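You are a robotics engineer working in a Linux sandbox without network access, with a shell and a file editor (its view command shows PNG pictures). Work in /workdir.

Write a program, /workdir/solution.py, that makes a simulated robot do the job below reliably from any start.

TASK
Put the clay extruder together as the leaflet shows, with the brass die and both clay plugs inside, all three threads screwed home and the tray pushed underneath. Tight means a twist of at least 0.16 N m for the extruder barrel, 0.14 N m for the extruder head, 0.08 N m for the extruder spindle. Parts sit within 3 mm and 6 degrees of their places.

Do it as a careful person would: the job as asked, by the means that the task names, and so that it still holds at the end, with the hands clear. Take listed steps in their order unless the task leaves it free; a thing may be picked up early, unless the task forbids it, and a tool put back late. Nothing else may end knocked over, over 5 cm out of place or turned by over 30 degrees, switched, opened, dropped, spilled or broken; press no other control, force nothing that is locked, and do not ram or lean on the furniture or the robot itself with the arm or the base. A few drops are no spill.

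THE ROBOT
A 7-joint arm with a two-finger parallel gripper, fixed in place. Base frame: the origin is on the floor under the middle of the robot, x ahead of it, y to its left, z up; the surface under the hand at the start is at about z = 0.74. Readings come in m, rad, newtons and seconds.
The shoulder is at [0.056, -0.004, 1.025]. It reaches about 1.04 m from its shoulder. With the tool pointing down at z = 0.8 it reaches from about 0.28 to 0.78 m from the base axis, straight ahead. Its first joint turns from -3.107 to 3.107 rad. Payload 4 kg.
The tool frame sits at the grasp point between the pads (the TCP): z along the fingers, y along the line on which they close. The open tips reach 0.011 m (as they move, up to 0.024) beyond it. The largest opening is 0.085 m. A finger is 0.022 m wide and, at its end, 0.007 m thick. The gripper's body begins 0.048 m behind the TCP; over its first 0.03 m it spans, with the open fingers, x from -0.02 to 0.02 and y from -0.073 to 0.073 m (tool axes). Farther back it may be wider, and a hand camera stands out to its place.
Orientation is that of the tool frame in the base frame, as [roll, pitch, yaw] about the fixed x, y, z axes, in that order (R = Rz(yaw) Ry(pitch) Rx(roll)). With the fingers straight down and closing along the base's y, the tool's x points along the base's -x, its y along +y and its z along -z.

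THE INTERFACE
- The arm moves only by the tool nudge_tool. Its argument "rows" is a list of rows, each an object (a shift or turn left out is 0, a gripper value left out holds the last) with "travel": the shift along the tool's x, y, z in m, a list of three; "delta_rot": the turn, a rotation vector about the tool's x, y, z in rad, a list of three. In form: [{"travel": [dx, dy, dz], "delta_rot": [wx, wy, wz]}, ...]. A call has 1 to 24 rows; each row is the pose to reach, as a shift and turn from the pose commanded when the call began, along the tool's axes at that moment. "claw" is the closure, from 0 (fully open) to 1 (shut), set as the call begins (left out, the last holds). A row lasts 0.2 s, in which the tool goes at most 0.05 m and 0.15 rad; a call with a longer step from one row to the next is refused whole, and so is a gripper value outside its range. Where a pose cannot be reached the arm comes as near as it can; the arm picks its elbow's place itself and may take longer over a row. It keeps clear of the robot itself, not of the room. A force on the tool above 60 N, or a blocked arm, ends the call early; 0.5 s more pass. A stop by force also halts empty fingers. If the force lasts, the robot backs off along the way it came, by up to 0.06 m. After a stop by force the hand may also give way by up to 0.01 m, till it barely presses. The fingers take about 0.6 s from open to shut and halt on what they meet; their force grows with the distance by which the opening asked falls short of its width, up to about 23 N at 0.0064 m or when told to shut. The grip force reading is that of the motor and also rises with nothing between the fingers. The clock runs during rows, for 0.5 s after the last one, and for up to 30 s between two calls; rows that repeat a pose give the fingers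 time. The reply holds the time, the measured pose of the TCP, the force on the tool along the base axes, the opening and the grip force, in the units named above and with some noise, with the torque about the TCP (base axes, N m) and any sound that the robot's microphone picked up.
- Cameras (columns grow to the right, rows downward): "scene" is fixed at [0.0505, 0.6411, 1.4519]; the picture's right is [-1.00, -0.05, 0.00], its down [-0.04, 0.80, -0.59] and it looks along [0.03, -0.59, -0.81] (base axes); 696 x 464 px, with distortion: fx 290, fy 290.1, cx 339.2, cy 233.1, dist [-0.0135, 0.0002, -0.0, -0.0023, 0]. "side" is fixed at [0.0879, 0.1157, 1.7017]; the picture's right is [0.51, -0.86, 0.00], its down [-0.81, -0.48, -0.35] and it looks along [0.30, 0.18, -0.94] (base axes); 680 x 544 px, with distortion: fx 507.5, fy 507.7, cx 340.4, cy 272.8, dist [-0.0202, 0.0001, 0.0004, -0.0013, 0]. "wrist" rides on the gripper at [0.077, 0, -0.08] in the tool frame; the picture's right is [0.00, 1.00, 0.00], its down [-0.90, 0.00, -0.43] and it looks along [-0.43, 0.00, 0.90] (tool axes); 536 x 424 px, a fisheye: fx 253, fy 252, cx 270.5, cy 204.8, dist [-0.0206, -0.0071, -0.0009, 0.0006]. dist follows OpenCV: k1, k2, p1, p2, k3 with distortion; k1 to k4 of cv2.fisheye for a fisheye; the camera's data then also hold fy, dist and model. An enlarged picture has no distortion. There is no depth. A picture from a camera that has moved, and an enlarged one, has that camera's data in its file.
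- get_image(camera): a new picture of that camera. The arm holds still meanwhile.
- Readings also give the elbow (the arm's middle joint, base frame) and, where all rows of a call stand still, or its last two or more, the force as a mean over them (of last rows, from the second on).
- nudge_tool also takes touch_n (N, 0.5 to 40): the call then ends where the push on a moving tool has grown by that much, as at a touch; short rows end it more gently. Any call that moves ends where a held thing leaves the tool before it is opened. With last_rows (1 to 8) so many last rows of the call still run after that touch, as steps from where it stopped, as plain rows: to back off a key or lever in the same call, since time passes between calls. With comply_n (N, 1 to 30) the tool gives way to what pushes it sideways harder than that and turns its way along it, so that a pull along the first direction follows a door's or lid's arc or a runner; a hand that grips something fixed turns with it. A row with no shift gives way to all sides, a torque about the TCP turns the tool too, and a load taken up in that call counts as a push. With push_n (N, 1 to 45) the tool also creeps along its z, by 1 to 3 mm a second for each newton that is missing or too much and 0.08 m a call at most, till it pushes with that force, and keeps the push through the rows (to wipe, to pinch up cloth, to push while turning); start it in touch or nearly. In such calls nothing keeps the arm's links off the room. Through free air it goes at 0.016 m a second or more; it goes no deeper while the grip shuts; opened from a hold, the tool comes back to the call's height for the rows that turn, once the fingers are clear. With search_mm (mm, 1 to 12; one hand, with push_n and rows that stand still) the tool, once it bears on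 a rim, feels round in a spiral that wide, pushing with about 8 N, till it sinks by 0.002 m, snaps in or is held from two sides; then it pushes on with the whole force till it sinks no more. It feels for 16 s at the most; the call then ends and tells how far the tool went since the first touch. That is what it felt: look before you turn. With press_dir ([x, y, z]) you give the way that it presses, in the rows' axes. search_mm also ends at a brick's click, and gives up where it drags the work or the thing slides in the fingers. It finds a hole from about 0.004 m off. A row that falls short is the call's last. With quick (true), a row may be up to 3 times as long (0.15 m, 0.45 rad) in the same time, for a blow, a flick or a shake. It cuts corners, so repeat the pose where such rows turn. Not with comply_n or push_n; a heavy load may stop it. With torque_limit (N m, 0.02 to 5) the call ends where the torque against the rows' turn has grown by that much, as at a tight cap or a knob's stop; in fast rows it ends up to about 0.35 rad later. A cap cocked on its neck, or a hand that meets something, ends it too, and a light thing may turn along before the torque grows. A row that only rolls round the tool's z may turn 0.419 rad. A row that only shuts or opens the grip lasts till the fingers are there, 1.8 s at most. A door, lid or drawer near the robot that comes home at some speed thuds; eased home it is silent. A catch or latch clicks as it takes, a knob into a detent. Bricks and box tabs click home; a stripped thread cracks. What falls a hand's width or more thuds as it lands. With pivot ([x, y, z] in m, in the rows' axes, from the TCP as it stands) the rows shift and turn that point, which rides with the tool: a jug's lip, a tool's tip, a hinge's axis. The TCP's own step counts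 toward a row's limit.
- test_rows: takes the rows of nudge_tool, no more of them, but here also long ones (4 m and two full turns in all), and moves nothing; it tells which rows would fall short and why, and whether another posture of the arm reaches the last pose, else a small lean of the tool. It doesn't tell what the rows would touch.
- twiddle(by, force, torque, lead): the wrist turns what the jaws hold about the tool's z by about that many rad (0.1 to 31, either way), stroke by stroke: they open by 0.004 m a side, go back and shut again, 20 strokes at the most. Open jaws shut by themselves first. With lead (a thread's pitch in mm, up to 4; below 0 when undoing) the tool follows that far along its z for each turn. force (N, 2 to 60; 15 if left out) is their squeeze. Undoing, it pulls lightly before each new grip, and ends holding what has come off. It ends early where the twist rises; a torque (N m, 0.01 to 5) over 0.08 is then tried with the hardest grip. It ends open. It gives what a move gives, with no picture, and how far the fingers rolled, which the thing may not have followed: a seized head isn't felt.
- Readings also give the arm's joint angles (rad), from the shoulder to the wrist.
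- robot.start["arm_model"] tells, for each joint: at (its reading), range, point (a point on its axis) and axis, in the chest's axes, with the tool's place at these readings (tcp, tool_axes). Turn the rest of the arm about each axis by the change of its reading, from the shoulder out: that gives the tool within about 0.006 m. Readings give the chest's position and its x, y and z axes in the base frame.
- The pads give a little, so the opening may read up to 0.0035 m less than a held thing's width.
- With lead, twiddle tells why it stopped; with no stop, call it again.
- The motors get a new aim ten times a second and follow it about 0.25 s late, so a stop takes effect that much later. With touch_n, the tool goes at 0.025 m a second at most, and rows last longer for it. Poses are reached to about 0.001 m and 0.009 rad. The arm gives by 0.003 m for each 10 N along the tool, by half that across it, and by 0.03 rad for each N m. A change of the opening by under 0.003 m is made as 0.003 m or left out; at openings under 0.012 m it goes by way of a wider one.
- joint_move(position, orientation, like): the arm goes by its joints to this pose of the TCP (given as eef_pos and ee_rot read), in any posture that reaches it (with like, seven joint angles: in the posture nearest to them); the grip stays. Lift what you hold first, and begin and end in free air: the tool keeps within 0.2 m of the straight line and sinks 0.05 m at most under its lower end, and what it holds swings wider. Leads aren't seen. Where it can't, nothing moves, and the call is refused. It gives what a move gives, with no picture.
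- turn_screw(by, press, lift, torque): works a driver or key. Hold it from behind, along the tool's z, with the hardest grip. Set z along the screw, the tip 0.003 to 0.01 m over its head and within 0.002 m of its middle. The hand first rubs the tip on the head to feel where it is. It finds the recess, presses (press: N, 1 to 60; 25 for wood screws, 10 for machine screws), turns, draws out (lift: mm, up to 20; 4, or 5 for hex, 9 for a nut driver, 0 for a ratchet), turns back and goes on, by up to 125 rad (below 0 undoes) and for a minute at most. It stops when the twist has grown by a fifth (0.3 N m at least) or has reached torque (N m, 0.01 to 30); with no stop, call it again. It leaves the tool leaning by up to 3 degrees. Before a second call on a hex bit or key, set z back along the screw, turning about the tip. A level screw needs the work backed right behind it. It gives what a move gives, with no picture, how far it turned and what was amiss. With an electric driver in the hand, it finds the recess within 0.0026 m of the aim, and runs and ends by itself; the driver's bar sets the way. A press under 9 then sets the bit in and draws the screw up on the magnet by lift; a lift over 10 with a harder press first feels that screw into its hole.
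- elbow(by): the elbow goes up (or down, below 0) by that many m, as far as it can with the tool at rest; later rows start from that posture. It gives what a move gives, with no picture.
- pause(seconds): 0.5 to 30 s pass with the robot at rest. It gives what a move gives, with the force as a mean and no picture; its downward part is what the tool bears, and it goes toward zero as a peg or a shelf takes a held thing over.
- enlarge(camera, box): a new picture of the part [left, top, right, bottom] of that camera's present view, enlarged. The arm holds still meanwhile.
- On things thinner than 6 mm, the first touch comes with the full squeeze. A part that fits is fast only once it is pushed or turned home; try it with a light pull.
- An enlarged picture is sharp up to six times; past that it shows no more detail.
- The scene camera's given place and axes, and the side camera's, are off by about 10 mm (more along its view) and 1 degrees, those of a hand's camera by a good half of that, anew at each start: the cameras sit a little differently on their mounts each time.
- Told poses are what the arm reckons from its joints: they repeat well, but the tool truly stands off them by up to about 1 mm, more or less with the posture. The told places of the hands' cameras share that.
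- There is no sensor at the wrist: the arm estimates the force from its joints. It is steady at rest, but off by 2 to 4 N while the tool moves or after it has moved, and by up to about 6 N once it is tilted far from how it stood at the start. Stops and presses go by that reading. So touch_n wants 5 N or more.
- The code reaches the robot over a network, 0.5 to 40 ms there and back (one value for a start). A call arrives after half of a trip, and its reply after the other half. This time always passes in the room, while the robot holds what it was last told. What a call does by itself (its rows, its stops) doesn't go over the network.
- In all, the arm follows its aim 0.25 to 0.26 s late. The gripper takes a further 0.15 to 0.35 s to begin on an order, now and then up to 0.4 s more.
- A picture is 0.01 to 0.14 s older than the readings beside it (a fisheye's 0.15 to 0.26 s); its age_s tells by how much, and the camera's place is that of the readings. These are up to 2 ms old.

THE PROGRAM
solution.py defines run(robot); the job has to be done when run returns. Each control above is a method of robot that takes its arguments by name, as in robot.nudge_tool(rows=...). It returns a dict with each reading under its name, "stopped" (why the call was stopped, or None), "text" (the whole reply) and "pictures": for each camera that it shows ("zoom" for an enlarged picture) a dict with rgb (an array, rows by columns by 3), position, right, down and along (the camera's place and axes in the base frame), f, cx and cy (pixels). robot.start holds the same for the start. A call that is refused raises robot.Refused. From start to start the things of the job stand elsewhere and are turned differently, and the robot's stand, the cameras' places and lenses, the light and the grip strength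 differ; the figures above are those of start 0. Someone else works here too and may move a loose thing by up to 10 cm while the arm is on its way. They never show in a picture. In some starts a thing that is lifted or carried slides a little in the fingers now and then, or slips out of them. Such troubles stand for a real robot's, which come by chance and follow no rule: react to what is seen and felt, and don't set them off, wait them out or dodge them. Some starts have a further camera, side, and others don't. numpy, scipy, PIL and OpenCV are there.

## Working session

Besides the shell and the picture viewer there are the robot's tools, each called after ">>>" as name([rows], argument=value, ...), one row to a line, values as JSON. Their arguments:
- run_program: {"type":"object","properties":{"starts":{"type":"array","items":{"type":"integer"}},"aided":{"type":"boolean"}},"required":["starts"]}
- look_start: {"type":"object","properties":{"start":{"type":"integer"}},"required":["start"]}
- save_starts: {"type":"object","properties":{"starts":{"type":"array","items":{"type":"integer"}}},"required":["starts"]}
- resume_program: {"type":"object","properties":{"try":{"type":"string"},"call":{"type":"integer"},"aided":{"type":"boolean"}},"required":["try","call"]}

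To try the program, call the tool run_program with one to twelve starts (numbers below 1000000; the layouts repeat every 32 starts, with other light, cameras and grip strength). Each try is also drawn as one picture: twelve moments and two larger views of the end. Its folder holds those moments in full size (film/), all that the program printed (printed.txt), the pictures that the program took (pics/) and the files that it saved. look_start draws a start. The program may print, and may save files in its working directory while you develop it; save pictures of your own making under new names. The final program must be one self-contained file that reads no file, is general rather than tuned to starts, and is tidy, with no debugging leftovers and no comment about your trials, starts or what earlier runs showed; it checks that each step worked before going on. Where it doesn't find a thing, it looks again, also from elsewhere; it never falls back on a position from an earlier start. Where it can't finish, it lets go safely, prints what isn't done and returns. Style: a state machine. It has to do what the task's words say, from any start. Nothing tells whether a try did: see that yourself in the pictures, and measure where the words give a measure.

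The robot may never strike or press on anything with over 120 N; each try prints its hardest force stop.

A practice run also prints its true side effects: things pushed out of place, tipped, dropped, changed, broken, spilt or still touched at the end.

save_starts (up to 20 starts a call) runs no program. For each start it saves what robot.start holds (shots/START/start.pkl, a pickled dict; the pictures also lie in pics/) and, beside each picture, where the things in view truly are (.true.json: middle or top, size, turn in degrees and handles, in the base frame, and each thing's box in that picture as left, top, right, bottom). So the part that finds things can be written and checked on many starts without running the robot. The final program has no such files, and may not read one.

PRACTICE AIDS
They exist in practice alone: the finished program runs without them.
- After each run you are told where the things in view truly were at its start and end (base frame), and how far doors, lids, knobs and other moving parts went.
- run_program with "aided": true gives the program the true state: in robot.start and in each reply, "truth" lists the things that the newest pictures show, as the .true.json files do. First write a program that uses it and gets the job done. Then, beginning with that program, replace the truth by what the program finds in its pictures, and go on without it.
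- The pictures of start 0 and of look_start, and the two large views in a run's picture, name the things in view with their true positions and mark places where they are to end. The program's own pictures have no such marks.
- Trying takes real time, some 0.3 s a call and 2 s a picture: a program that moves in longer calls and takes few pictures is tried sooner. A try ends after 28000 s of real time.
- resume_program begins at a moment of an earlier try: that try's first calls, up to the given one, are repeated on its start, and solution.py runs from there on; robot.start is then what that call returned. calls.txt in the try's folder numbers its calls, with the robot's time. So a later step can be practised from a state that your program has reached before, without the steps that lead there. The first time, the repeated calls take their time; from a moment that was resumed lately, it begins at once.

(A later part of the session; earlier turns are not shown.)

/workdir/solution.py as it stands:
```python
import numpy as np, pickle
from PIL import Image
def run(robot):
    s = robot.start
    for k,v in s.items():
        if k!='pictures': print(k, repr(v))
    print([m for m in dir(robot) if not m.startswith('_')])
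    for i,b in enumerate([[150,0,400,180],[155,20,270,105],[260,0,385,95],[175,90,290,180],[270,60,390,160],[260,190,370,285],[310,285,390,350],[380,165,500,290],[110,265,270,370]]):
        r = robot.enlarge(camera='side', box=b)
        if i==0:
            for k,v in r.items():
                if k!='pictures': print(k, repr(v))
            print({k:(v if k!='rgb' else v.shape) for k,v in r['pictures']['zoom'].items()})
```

View /workdir/v/a.png

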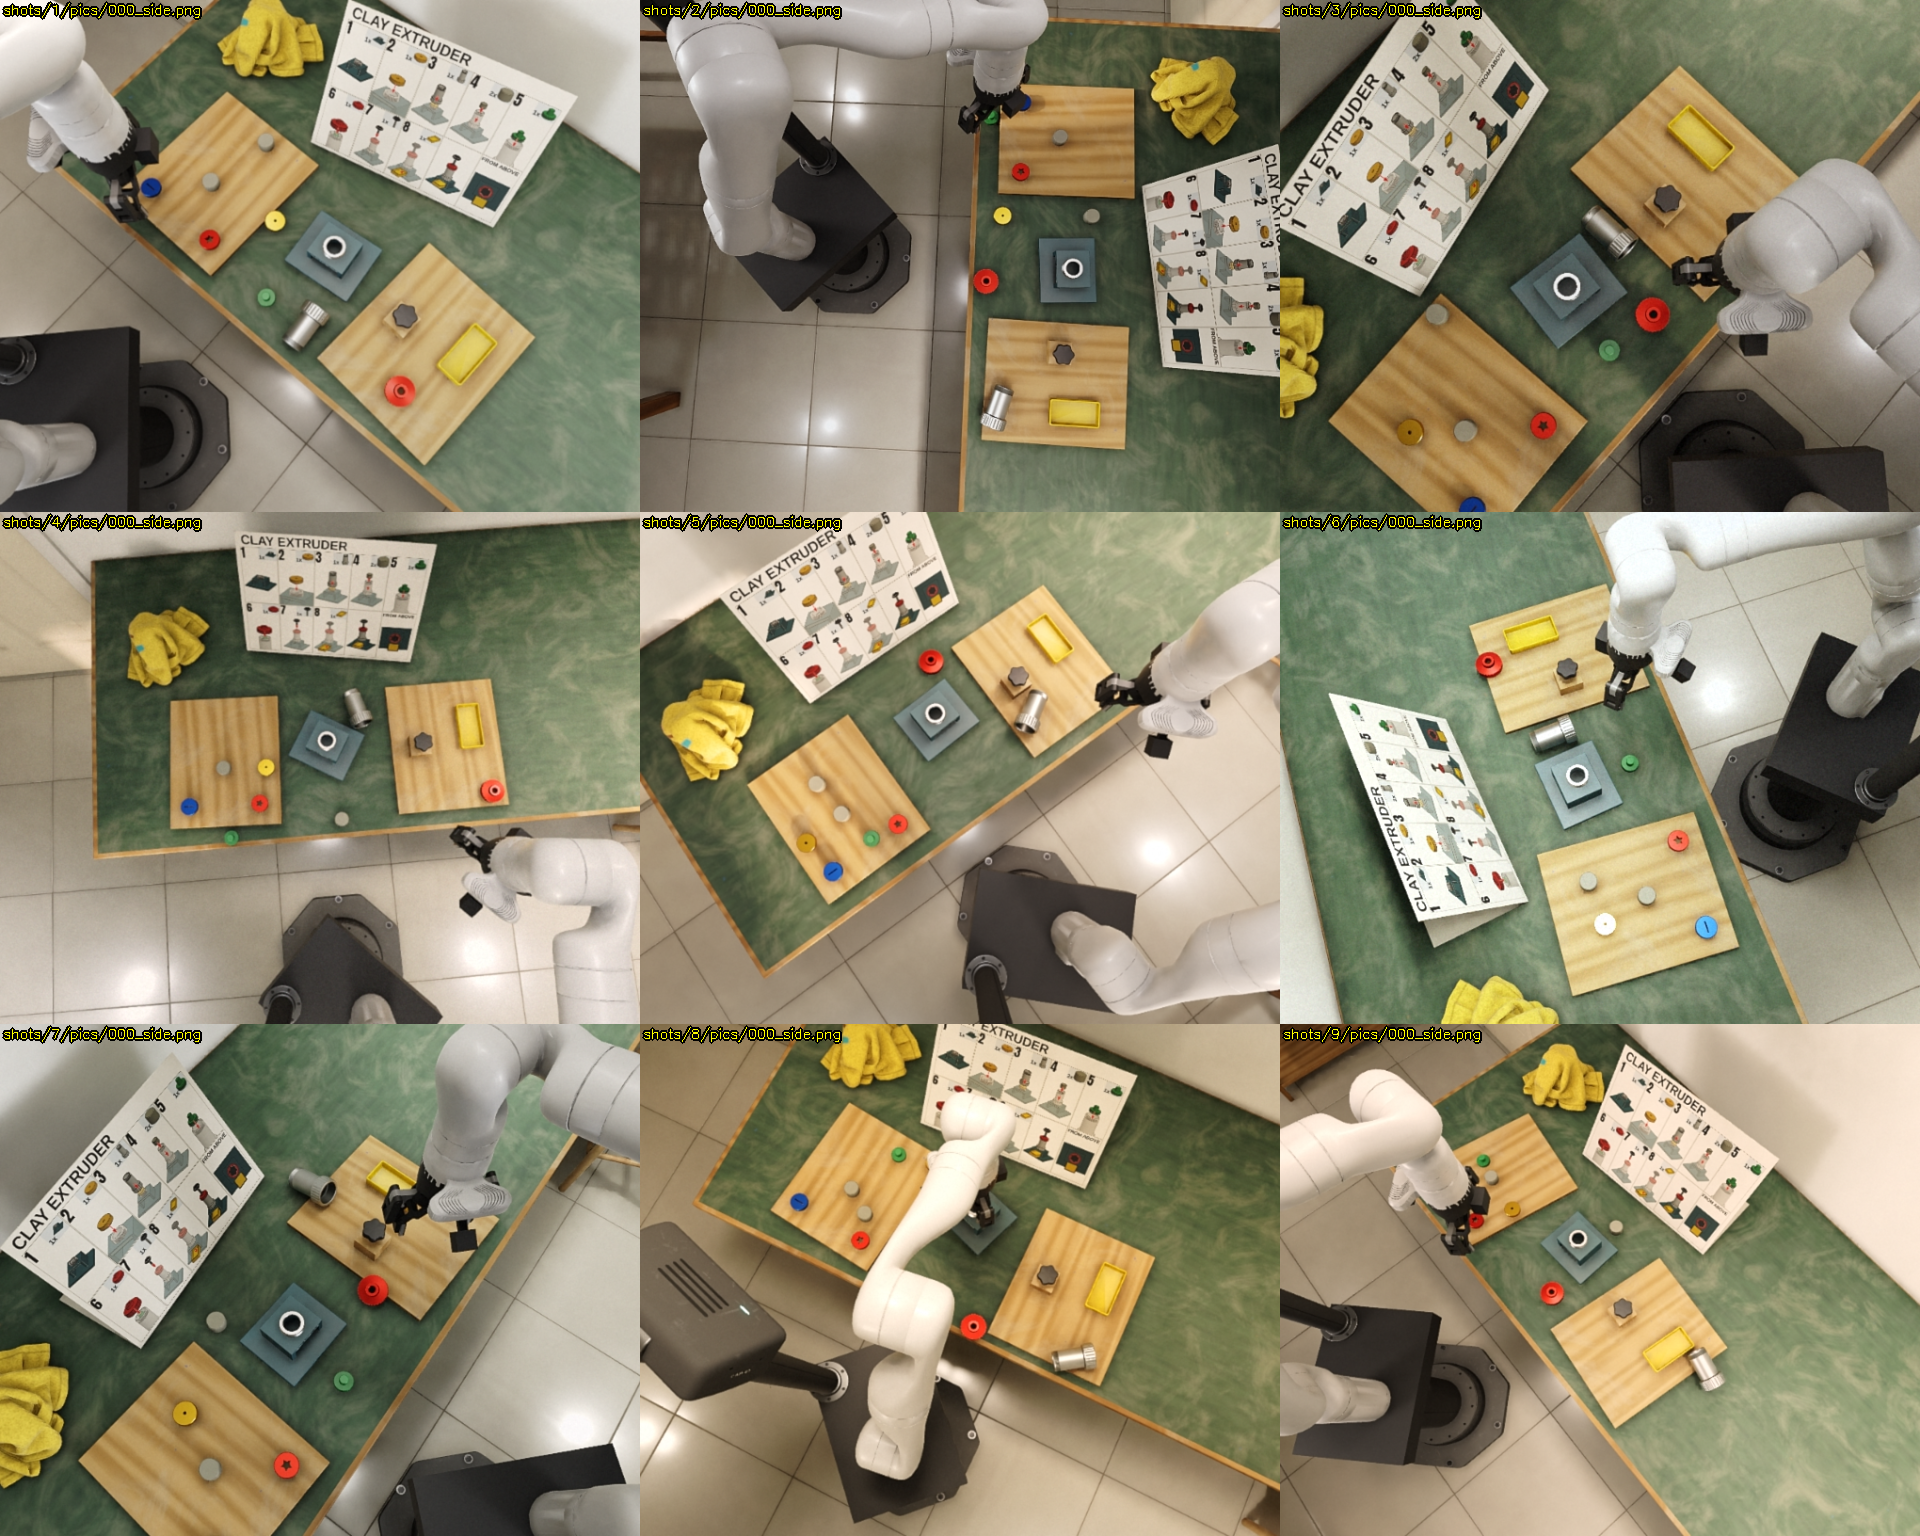

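View /workdir/v/b.png

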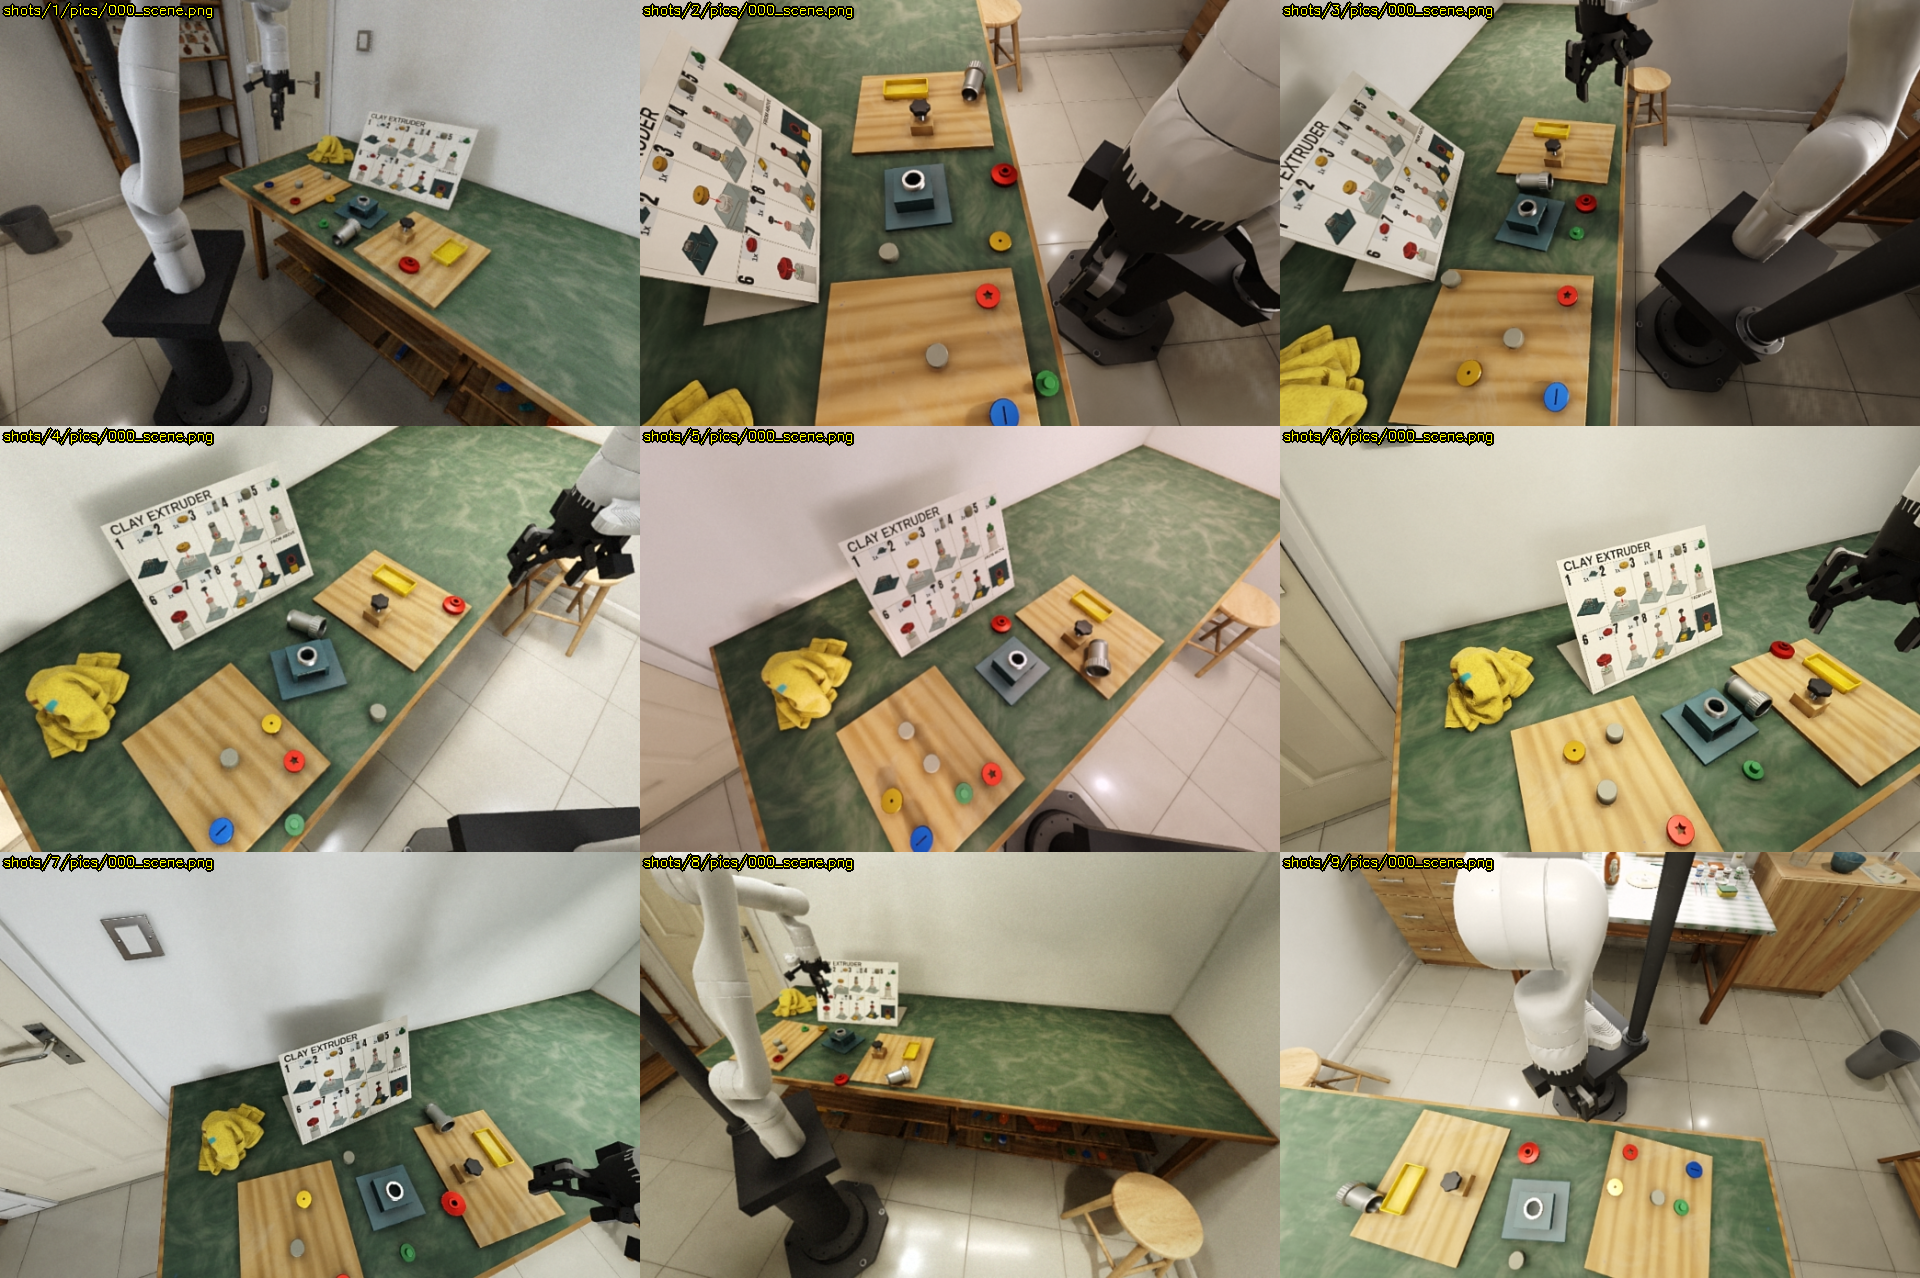

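View /workdir/v/c.png

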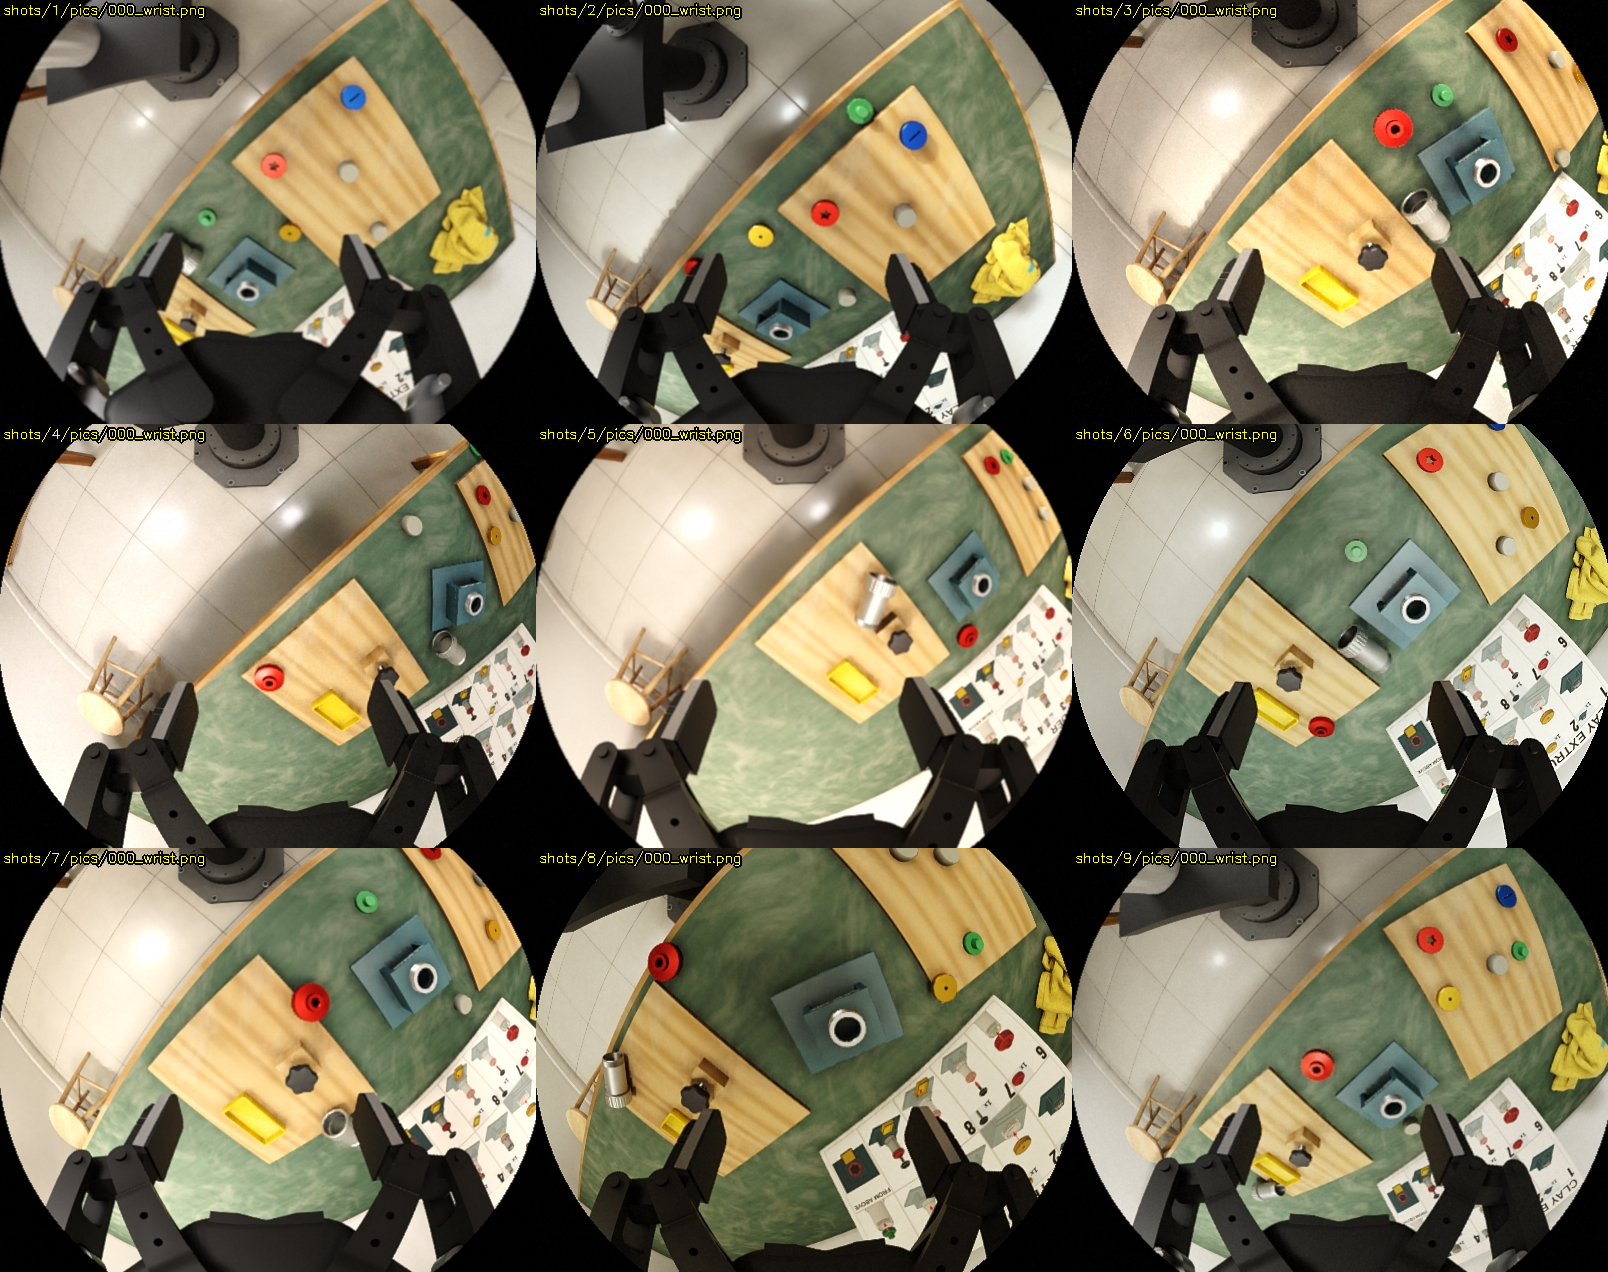

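```bash
cd /workdir; cat > lay2.py <<'EOF'
import json, glob, pickle, numpy as np
def things(s):
    th = {}
    for c in ['scene','side','wrist']:
        try:
            for t in json.load(open(f'shots/{s}/pics/000_{c}.true.json'))['things']:
                th[(t['name'],tuple(t['centre']))] = t
        except FileNotFoundError: pass
    return list(th.values())
if __name__=='__main__':
  short={'brass twig die':'die','clay extruder stand':'stand','extruder barrel':'bar','extruder head':'head','extruder piston':'pis','extruder spindle':'spi','grey clay plug':'plug','yellow catch tray':'tray','extruder leaflet':'leaf'}
  for s in range(32):
    st = pickle.load(open(f'shots/{s}/start.pkl','rb'))
    o=[]
    for t in sorted(things(s),key=lambda t:t['name']):
        if t['name'] in short:
            c=t['centre']
            o.append('%s r%.2f a%d%s%s'%(short[t['name']],np.hypot(c[0]-.06,c[1]),np.degrees(np.arctan2(c[1],c[0]-.06)),(' T%d'%t['tilt'] if t['tilt'] else ''), ' y%d'%t['yaw'] if short[t['name']] in('stand','bar','leaf') else ''))
    print(s,len(st['pictures']),' | '.join(o))
EOF
python3 lay2.py
```

```text
0 3 die r0.53 a79 | stand r0.54 a47 y-47 | bar r0.35 a43 T95 y157 | head r0.48 a11 | pis r0.54 a59 | spi r0.53 a26 | plug r0.38 a72 | plug r0.59 a77 | tray r0.61 a15
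1 3 die r0.56 a45 T16 | stand r0.60 a32 y-40 | bar r0.48 a22 T95 y-68 | head r0.61 a4 | pis r0.45 a33 | spi r0.65 a15 | plug r0.70 a55 | plug r0.57 a60 | tray r0.74 a7
2 3 die r0.49 a54 | stand r0.64 a41 y-42 | bar r0.60 a9 T95 y117 | head r0.45 a35 | pis r0.55 a80 | spi r0.66 a24 | plug r0.69 a52 | plug r0.66 a68 | tray r0.74 a16
3 3 die r0.65 a74 | stand r0.54 a43 y-54 | bar r0.57 a32 T95 y127 | head r0.41 a34 | pis r0.42 a47 | spi r0.56 a21 | plug r0.69 a58 | plug r0.57 a72 | tray r0.65 a12
4 3 die r0.63 a63 | stand r0.64 a49 y-76 | bar r0.72 a42 T95 y-45 | head r0.60 a9 | pis r0.52 a79 | spi r0.64 a28 | plug r0.45 a48 | plug r0.67 a71 | tray r0.72 a19
5 3 die r0.60 a80 | stand r0.55 a41 y-42 | bar r0.49 a18 T95 y-14 | head r0.68 a36 | pis r0.48 a74 | spi r0.56 a21 | plug r0.64 a69 | plug r0.56 a72 | tray r0.66 a12
6 3 die r0.70 a67 | stand r0.60 a44 y-40 | bar r0.63 a34 T95 y134 | head r0.77 a20 | pis r0.49 a43 | spi r0.60 a22 | plug r0.68 a61 | plug r0.61 a69 | tray r0.69 a13
7 3 die r0.63 a65 | stand r0.53 a44 y-49 | bar r0.73 a24 T106 y42 | head r0.49 a26 T20 | pis r0.41 a47 | spi r0.57 a21 | plug r0.66 a50 | plug r0.56 a72 | tray r0.66 a11
8 3 die r0.63 a65 | stand r0.53 a53 y-65 | bar r0.41 a6 T95 y169 | head r0.29 a38 | leaf r0.78 a51 y-42 | pis r0.65 a72 | spi r0.47 a29 | plug r0.51 a81 | plug r0.57 a83 | tray r0.55 a17
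9 3 die r0.56 a62 | stand r0.60 a43 y-42 | bar r0.77 a10 T83 y-57 | head r0.48 a36 | pis r0.65 a75 | spi r0.61 a23 | plug r0.71 a41 | plug r0.61 a71 | tray r0.69 a14
10 3 die r0.49 a63 | stand r0.60 a48 y-32 | bar r0.58 a10 T95 y93 | head r0.70 a28 | pis r0.69 a71 | spi r0.59 a27 | plug r0.42 a50 | plug r0.64 a74 | tray r0.68 a17
11 3 die r0.33 a35 | stand r0.55 a36 y-63 | bar r0.52 a-1 T95 y-11 | head r0.45 a14 | pis r0.40 a40 | spi r0.58 a15 | plug r0.55 a55 | plug r0.56 a68 | tray r0.69 a8
12 3 die r0.39 a72 T29 | stand r0.56 a39 y-51 | bar r0.52 a10 T95 y87 | head r0.62 a-7 T19 | pis r0.49 a56 | spi r0.58 a16 | plug r0.60 a62 | plug r0.54 a65 | tray r0.69 a8
13 3 die r0.45 a37 | stand r0.62 a38 y-44 | bar r0.69 a30 T95 y117 | head r0.58 a7 | pis r0.41 a48 | spi r0.63 a18 | plug r0.71 a52 | plug r0.58 a64 | tray r0.72 a10
14 3 die r0.81 a61 | stand r0.65 a53 y-48 | bar r0.43 a45 T95 y-118 | head r0.66 a41 T15 | pis r0.47 a65 | spi r0.63 a33 | plug r0.76 a72 | plug r0.69 a75 | tray r0.70 a23
15 3 die r0.67 a51 T35 | stand r0.65 a38 y-33 | bar r0.75 a24 T95 y101 | head r0.60 a12 | pis r0.65 a72 | spi r0.67 a20 | plug r0.44 a36 | plug r0.65 a64 | tray r0.77 a12
16 3 die r0.43 a56 | stand r0.62 a51 y-48 | bar r0.42 a48 T95 y114 | head r0.71 a32 | pis r0.60 a65 | spi r0.56 a31 | plug r0.59 a91 T28 | plug r0.67 a78 | tray r0.64 a21
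17 3 die r0.59 a67 | stand r0.56 a48 y-56 | bar r0.43 a39 T95 y114 | head r0.41 a9 T19 | pis r0.68 a69 | spi r0.54 a25 | plug r0.38 a73 | plug r0.59 a77 | tray r0.63 a15
18 3 die r0.44 a56 | stand r0.52 a41 y-40 | bar r0.57 a22 T95 y-115 | head r0.46 a3 | pis r0.37 a53 | spi r0.50 a19 | plug r0.54 a60 | plug r0.51 a74 | tray r0.61 a9
19 3 die r0.68 a66 | stand r0.62 a42 y-49 | bar r0.56 a2 T95 y127 | head r0.51 a23 | pis r0.41 a37 | spi r0.60 a23 | plug r0.53 a72 | plug r0.60 a69 | tray r0.70 a14
20 3 die r0.72 a47 | stand r0.61 a39 y-41 | bar r0.64 a30 T95 y116 | head r0.57 a6 | pis r0.65 a60 | spi r0.63 a18 | plug r0.52 a52 T28 | plug r0.59 a66 | tray r0.73 a10
21 3 die r0.53 a65 T17 | stand r0.72 a43 y-48 | bar r0.66 a16 T95 y-62 | head r0.63 a26 | pis r0.50 a42 | spi r0.70 a26 | plug r0.57 a52 | plug r0.70 a65 | tray r0.78 a18
22 3 die r0.50 a45 | stand r0.63 a37 y-27 | bar r0.78 a15 T95 y134 | head r0.46 a29 | pis r0.69 a66 | spi r0.62 a17 | plug r0.68 a50 T27 | plug r0.59 a65 | tray r0.72 a9
23 3 die r0.42 a24 | stand r0.58 a30 y-33 | bar r0.59 a0 T95 y-145 | head r0.73 a-3 T15 | pis r0.60 a60 | spi r0.59 a12 | plug r0.63 a43 | plug r0.52 a63 | tray r0.70 a4
24 3 die r0.51 a75 T37 | stand r0.67 a52 y-42 | bar r0.46 a49 T95 y102 | head r0.68 a13 T17 | pis r0.49 a61 | spi r0.63 a33 | plug r0.77 a72 | plug r0.68 a74 | tray r0.70 a22
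25 3 die r0.45 a73 | stand r0.61 a37 y-34 | bar r0.46 a15 T95 y-72 | head r0.68 a19 | pis r0.69 a52 | spi r0.61 a18 | plug r0.61 a53 | plug r0.59 a63 | tray r0.71 a10
26 3 die r0.72 a69 | stand r0.59 a46 y-30 | bar r0.49 a44 T95 y-98 | head r0.51 a7 | pis r0.73 a59 | spi r0.58 a26 | plug r0.44 a51 | plug r0.64 a73 | tray r0.66 a17
27 3 die r0.33 a63 T17 | stand r0.53 a41 y-70 | bar r0.38 a21 T84 y157 | head r0.48 a4 | pis r0.42 a90 | spi r0.52 a18 | plug r0.52 a81 | plug r0.52 a74 | tray r0.62 a9
28 3 die r0.36 a32 | stand r0.58 a38 y-47 | bar r0.44 a27 T95 y58 | head r0.56 a23 T19 | pis r0.68 a60 | spi r0.57 a15 | plug r0.45 a48 | plug r0.56 a68 | tray r0.68 a7
29 3 die r0.42 a51 | stand r0.59 a39 y-45 | bar r0.79 a35 T95 y-98 | head r0.60 a-3 T22 | pis r0.60 a71 | spi r0.62 a19 | plug r0.73 a58 | plug r0.60 a66 | tray r0.71 a11
30 3 die r0.56 a78 | stand r0.65 a48 y-48 | bar r0.51 a24 T95 y-70 | head r0.71 a36 T23 | pis r0.58 a62 T35 | spi r0.63 a29 | plug r0.44 a51 | plug r0.67 a73 | tray r0.71 a19
31 3 die r0.77 a62 | stand r0.64 a47 y-33 | bar r0.64 a11 T96 y-56 | head r0.57 a7 | pis r0.50 a65 T38 | spi r0.62 a28 | plug r0.69 a58 | plug r0.69 a72 | tray r0.71 a19
```

```bash
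cd /workdir; mkdir -p dev; cat > dev/base.py <<'EOF'
import numpy as np, cv2, pickle, time
from scipy.spatial.transform import Rotation as Rot
np.set_printoptions(precision=4, suppress=True, linewidth=160)
UP=np.array([0,0,1.])
def unit(v):
    v=np.asarray(v,float); return v/np.linalg.norm(v)
def frame(z,x):
    z=unit(z); x=unit(np.asarray(x,float)-z*np.dot(x,z)); return np.column_stack([x,np.cross(z,x),z])
def hdir(a): return np.array([np.cos(a),np.sin(a),0.])
class A:
    def __init__(s,robot):
        s.r=robot; s.truth={}; s.take(robot.start); s.shots=[]
    def take(s,r):
        s.last=r
        if 'eef_pos' in r:
            s.p=np.array(r['eef_pos']); s.R=Rot.from_euler('xyz',r['ee_rot']).as_matrix(); s.q=np.array(r['joint angles']); s.w=r['width']
        if r.get('truth'):
            names=set(t['name'] for t in r['truth'])
            for n in names: s.truth[n]=[t for t in r['truth'] if t['name']==n]
        return r
    def T(s,n,i=0): return np.array([t for k,v in s.truth.items() if n in k for t in v][i]['centre'])
    def rows(s,p,R,step=0.04,turn=0.14,hold=0):
        d=s.R.T@(p-s.p); w=Rot.from_matrix(s.R.T@R).as_rotvec()
        n=max(1,int(np.ceil(max(np.linalg.norm(d)/step,np.linalg.norm(w)/turn))))
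        return [dict(travel=(d*min(k,n)/n).tolist(),delta_rot=(w*min(k,n)/n).tolist()) for k in range(1,n+1+hold)]
    def move(s,p,R=None,step=0.04,turn=0.14,hold=0,verbose=False,**kw):
        R=s.R if R is None else R; p=np.asarray(p,float)
        for _ in range(6):
            rows=s.rows(p,R,step,turn,hold)
            t=time.time()
            r=s.take(s.r.nudge_tool(rows=rows[:24],**kw))
            if verbose: print(r['text'], list(r.get('pictures',{})), time.time()-t)
            if len(rows)<=24 or r['stopped']: break
        print('move t=%.1f err'%r['time_s'],(s.p-p)*1000,np.degrees(Rot.from_matrix(R.T@s.R).as_rotvec()),'F',r['ft_force'],'M',r['moment'],'w',r['width'],r['gripper_force'],'q',s.q,r['stopped'] or '')
        return r
    def grip(s,c,n=5):
        r=s.take(s.r.nudge_tool(rows=[dict(travel=[0,0,0])]*n,claw=c)); print('grip',c,r['width'],r['gripper_force'],r['ft_force'],r['moment'],r['stopped'] or ''); return r
    def pic(s,tag,cam='wrist',box=None):
        r=s.take(s.r.get_image(camera=cam) if box is None else s.r.enlarge(camera=cam,box=[int(b) for b in box]))
        pc=r['pictures'][cam if box is None else 'zoom']
        s.shots.append(dict(tag=tag,pic=pc,p=s.p.copy(),R=s.R.copy(),w=s.w,truth=r.get('truth'),box=box,cam=cam)); return pc
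    def zoom(s,tag,X,size,cam='wrist'):
        pc=s.cam(cam); 
        c=np.array([pc['right'],pc['down'],pc['along']])@(X-pc['position'])
        if pc.get('model')=='fisheye':
            uv=cv2.fisheye.projectPoints(c.reshape(1,1,3),np.zeros(3),np.zeros(3),np.array([[pc['f'],0,pc['cx']],[0,pc['fy'],pc['cy']],[0,0,1]]),np.array(pc['dist']))[0].ravel()
        else: uv=np.array([pc['f']*c[0]/c[2]+pc['cx'],pc['f']*c[1]/c[2]+pc['cy']])
        h=size/2*pc['f']/np.linalg.norm(c)
        return s.pic(tag,cam,[uv[0]-h*1.26,uv[1]-h,uv[0]+h*1.26,uv[1]+h])
    def mount(s):
        pc=s.r.start['pictures']['wrist']; R0=Rot.from_euler('xyz',s.r.start['ee_rot']).as_matrix(); p0=np.array(s.r.start['eef_pos'])
        return R0.T@(pc['position']-p0), R0.T@np.array([pc['right'],pc['down'],pc['along']]).T
    def cam(s,cam):
        pc=dict(s.r.start['pictures'][cam])
        if cam=='wrist':
            t,C=s.mount(); pc['position']=s.p+s.R@t; pc['right'],pc['down'],pc['along']=(s.R@C).T
        return pc
    def save(s,n='shots.pkl'): pickle.dump(s.shots,open(n,'wb'))
EOF
cat > dev/e1.py <<'EOF'
def run(robot):
    a=A(robot)
    print(a.mount())
    st=a.T('stand'); az=np.arctan2(st[1],st[0]-.06)
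    R=frame(-UP,-hdir(az))
    a.move([st[0],st[1],0.95],R,verbose=True)
    a.move([st[0],st[1],0.95],R,verbose=True)
    a.move([st[0],st[1],0.95],R)
    t=time.time(); r=a.take(robot.get_image(camera='wrist')); print(r['text'],r.keys(),time.time()-t)
    a.move([st[0],st[1],0.87],R)
    a.pic('stand'); a.zoom('stand',st+[0,0,.03],0.08); print(a.last['text']); print({k:v for k,v in a.shots[-1]['pic'].items() if k!='rgb'}); print({k:v for k,v in a.shots[-2]['pic'].items() if k!='rgb'})
    print(robot.test_rows(rows=a.rows(np.array([0.8,0.5,0.8]),R,step=1,turn=3)))
    print(robot.test_rows(rows=a.rows(np.array([0.4,0.4,0.9]),R,step=1,turn=3)))
    for n,i in (('brass',0),('plug',1),('piston',0),('barrel',0),('head',0),('spindle',0),('tray',0)):
        X=np.array([t for t in robot.start['truth'] if n in t['name']][i]['centre']); az=np.arctan2(X[1],X[0]-.06)
        R=frame(-UP,-hdir(az))
        a.move(a.p+[0,0,0.06]); a.move(X+[0,0,0.13],R); a.move(X+[0,0,0.06 if n!='spindle' else 0.08],R)
        a.pic(n); a.zoom(n,X,0.07 if n not in('barrel','tray','spindle') else 0.12)
    for c in (0.25,0.5,0.75,1,0):
        a.grip(c); a.pic('g')
    a.save()
EOF
cat dev/base.py dev/e1.py > solution.py
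```

```text
(no output)
```

>>> run_program(starts=[0], aided=true)

```text
start 0: the program ran to its end; ended at 42 s after 54 calls; force stops 0; side effects: none; picture: runs/004_start0/film.png
truly, at the start (base frame, m): clay extruder stand middle [0.429, 0.398, 0.772], turned -47.0 degrees; brass twig die middle [0.156, 0.526, 0.759], turned 173.0 degrees; grey clay plug middle [0.172, 0.364, 0.751], turned 15.0 degrees; grey clay plug middle [0.188, 0.578, 0.763], turned 137.0 degrees; extruder piston middle [0.336, 0.469, 0.752], turned 149.0 degrees; yellow catch tray middle [0.647, 0.168, 0.762], turned -48.0 degrees; extruder barrel middle [0.311, 0.24, 0.766], turned 157.0 degrees; extruder head middle [0.533, 0.095, 0.765], turned -53.0 degrees; extruder spindle middle [0.53, 0.237, 0.785], turned -48.0 degrees; extruder ware board middle [0.577, 0.185, 0.761], turned -48.0 degrees
truly, at the end (base frame, m): clay extruder stand middle [0.429, 0.398, 0.772], turned -47.0 degrees; brass twig die middle [0.156, 0.526, 0.759], turned 173.0 degrees; grey clay plug middle [0.172, 0.364, 0.751], turned 15.0 degrees; grey clay plug middle [0.188, 0.578, 0.763], turned 137.0 degrees; extruder piston middle [0.336, 0.469, 0.752], turned 149.0 degrees; yellow catch tray middle [0.647, 0.168, 0.762], turned -48.0 degrees; extruder barrel middle [0.311, 0.24, 0.766], turned 157.0 degrees; extruder head middle [0.533, 0.095, 0.765], turned -53.0 degrees; extruder spindle middle [0.53, 0.237, 0.785], turned -48.0 degrees; extruder ware board middle [0.577, 0.185, 0.761], turned -48.0 degrees; extruder leaflet middle [0.652, 0.612, 0.873], turned -41.0 degrees
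 1.054 -1.255  1.368  0.995  1.4    2.464] 
move t=15.2 err [ 0.  -0.5  0.1] [0.4348 0.1153 0.1883] F [0.8, 0.6, -0.9] M [-0.09, 0.08, -0.12] w 0.0853 0.1 q [ 0.496  1.15  -1.196  1.431  1.086  1.299  2.4  ] 
move t=16.3 err [ 0.8 -0.3  0.2] [-0.1149  0.0011  0.1719] F [-0.2, 1.2, -3.0] M [-0.06, -0.02, -0.16] w 0.0853 0.0 q [ 0.49   1.065 -1.241  1.374  1.004  1.391  2.452] 
move t=18.1 err [ 0.7 -0.6  0.6] [-0.0915 -0.1718 -0.1488] F [-0.1, 2.1, -1.7] M [-0.31, 0.14, -0.33] w 0.0853 0.0 q [-0.134  0.815 -1.466  2.026  0.897  1.189  2.19 ] 
move t=19.1 err [-0.9 -0.1 -0.8] [ 0.0914  0.1718 -0.0915] F [-0.8, -0.9, -1.1] M [0.02, -0.17, -0.34] w 0.0853 0.0 q [-0.038  0.909 -1.292  2.114  1.066  1.045  2.068] 
move t=20.1 err [0.  0.7 0.8] [-0.1822 -0.0573 -0.1146] F [0.4, 0.7, -2.6] M [-0.04, 0.15, -0.12] w 0.0853 0.1 q [-0.115  0.819 -1.428  2.04   0.908  1.157  2.183] 
move t=22.7 err [-0.7 -0.2  0.7] [ 0.2059  0.1718 -0.0223] F [0.4, 0.3, -0.5] M [0.01, -0.03, -0.09] w 0.0853 0.0 q [-0.452  0.949 -1.283  1.581  0.932  1.337  2.382] 
move t=24.4 err [ 1.3 -0.7 -0.5] [-0.2058 -0.1148  0.0924] F [-1.6, 1.9, -0.4] M [-0.21, -0.28, -0.08] w 0.0853 0.0 q [-0.435  1.038 -1.19   1.662  1.033  1.194  2.321] 
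move t=26.1 err [-0.4  0.5 -0.8] [0. 0. 0.] F [0.0, 0.0, -2.4] M [0.15, 0.03, -0.12] w 0.0853 0.0 q [-0.456  0.965 -1.271  1.599  0.948  1.306  2.375] 
move t=27.4 err [0.2 0.7 0. ] [0.0907 0.1722 0.3696] F [0.8, 0.0, -1.9] M [0.19, 0.12, -0.11] w 0.0853 0.0 q [-0.108  0.99  -1.281  1.382  0.941  1.442  2.457] 
move t=28.4 err [ 0.4 -1.1 -0.3] [ 0.0914  0.1145 -0.146 ] F [-0.3, 0.3, -0.9] M [-0.05, -0.04, -0.2] w 0.0853 0.1 q [-0.11   1.047 -1.232  1.452  0.995  1.344  2.429] 
move t=29.4 err [0.1 0.  0.1] [ 0.     -0.2292  0.0004] F [-0.9, 1.2, -1.5] M [-0.17, 0.04, -0.1] w 0.0853 0.1 q [-0.115  0.976 -1.292  1.375  0.932  1.454  2.477] 
move t=30.9 err [-0.1  0.1  0.1] [-0.0913 -0.1146 -0.0484] F [-0.7, 0.2, -2.0] M [0.02, -0.09, -0.12] w 0.0853 0.1 q [-0.136  1.117 -1.201  1.042  0.995  1.51   2.62 ] 
move t=31.8 err [ 0.   0.6 -0.2] [ 0.0914  0.1145 -0.1057] F [-0.4, 0.9, -1.1] M [-0.25, -0.22, 0.0] w 0.0853 0.0 q [-0.143  1.194 -1.141  1.121  1.037  1.384  2.58 ] 
grip 0.25 0.0639 0.0 [-0.6, 0.9, -1.7] [-0.23, -0.31, 0.06] 
grip 0.5 0.0422 0.0 [-0.6, 0.6, -1.8] [-0.2, -0.32, 0.06] 
grip 0.75 0.0211 0.0 [-0.7, 0.8, -1.8] [-0.24, -0.32, 0.05] 
grip 1 0.0 17.5 [-0.7, 0.7, -1.6] [-0.21, -0.32, 0.06] 
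grip 0 0.0853 0.0 [-0.7, 0.7, -1.6] [-0.21, -0.32, 0.06]
```

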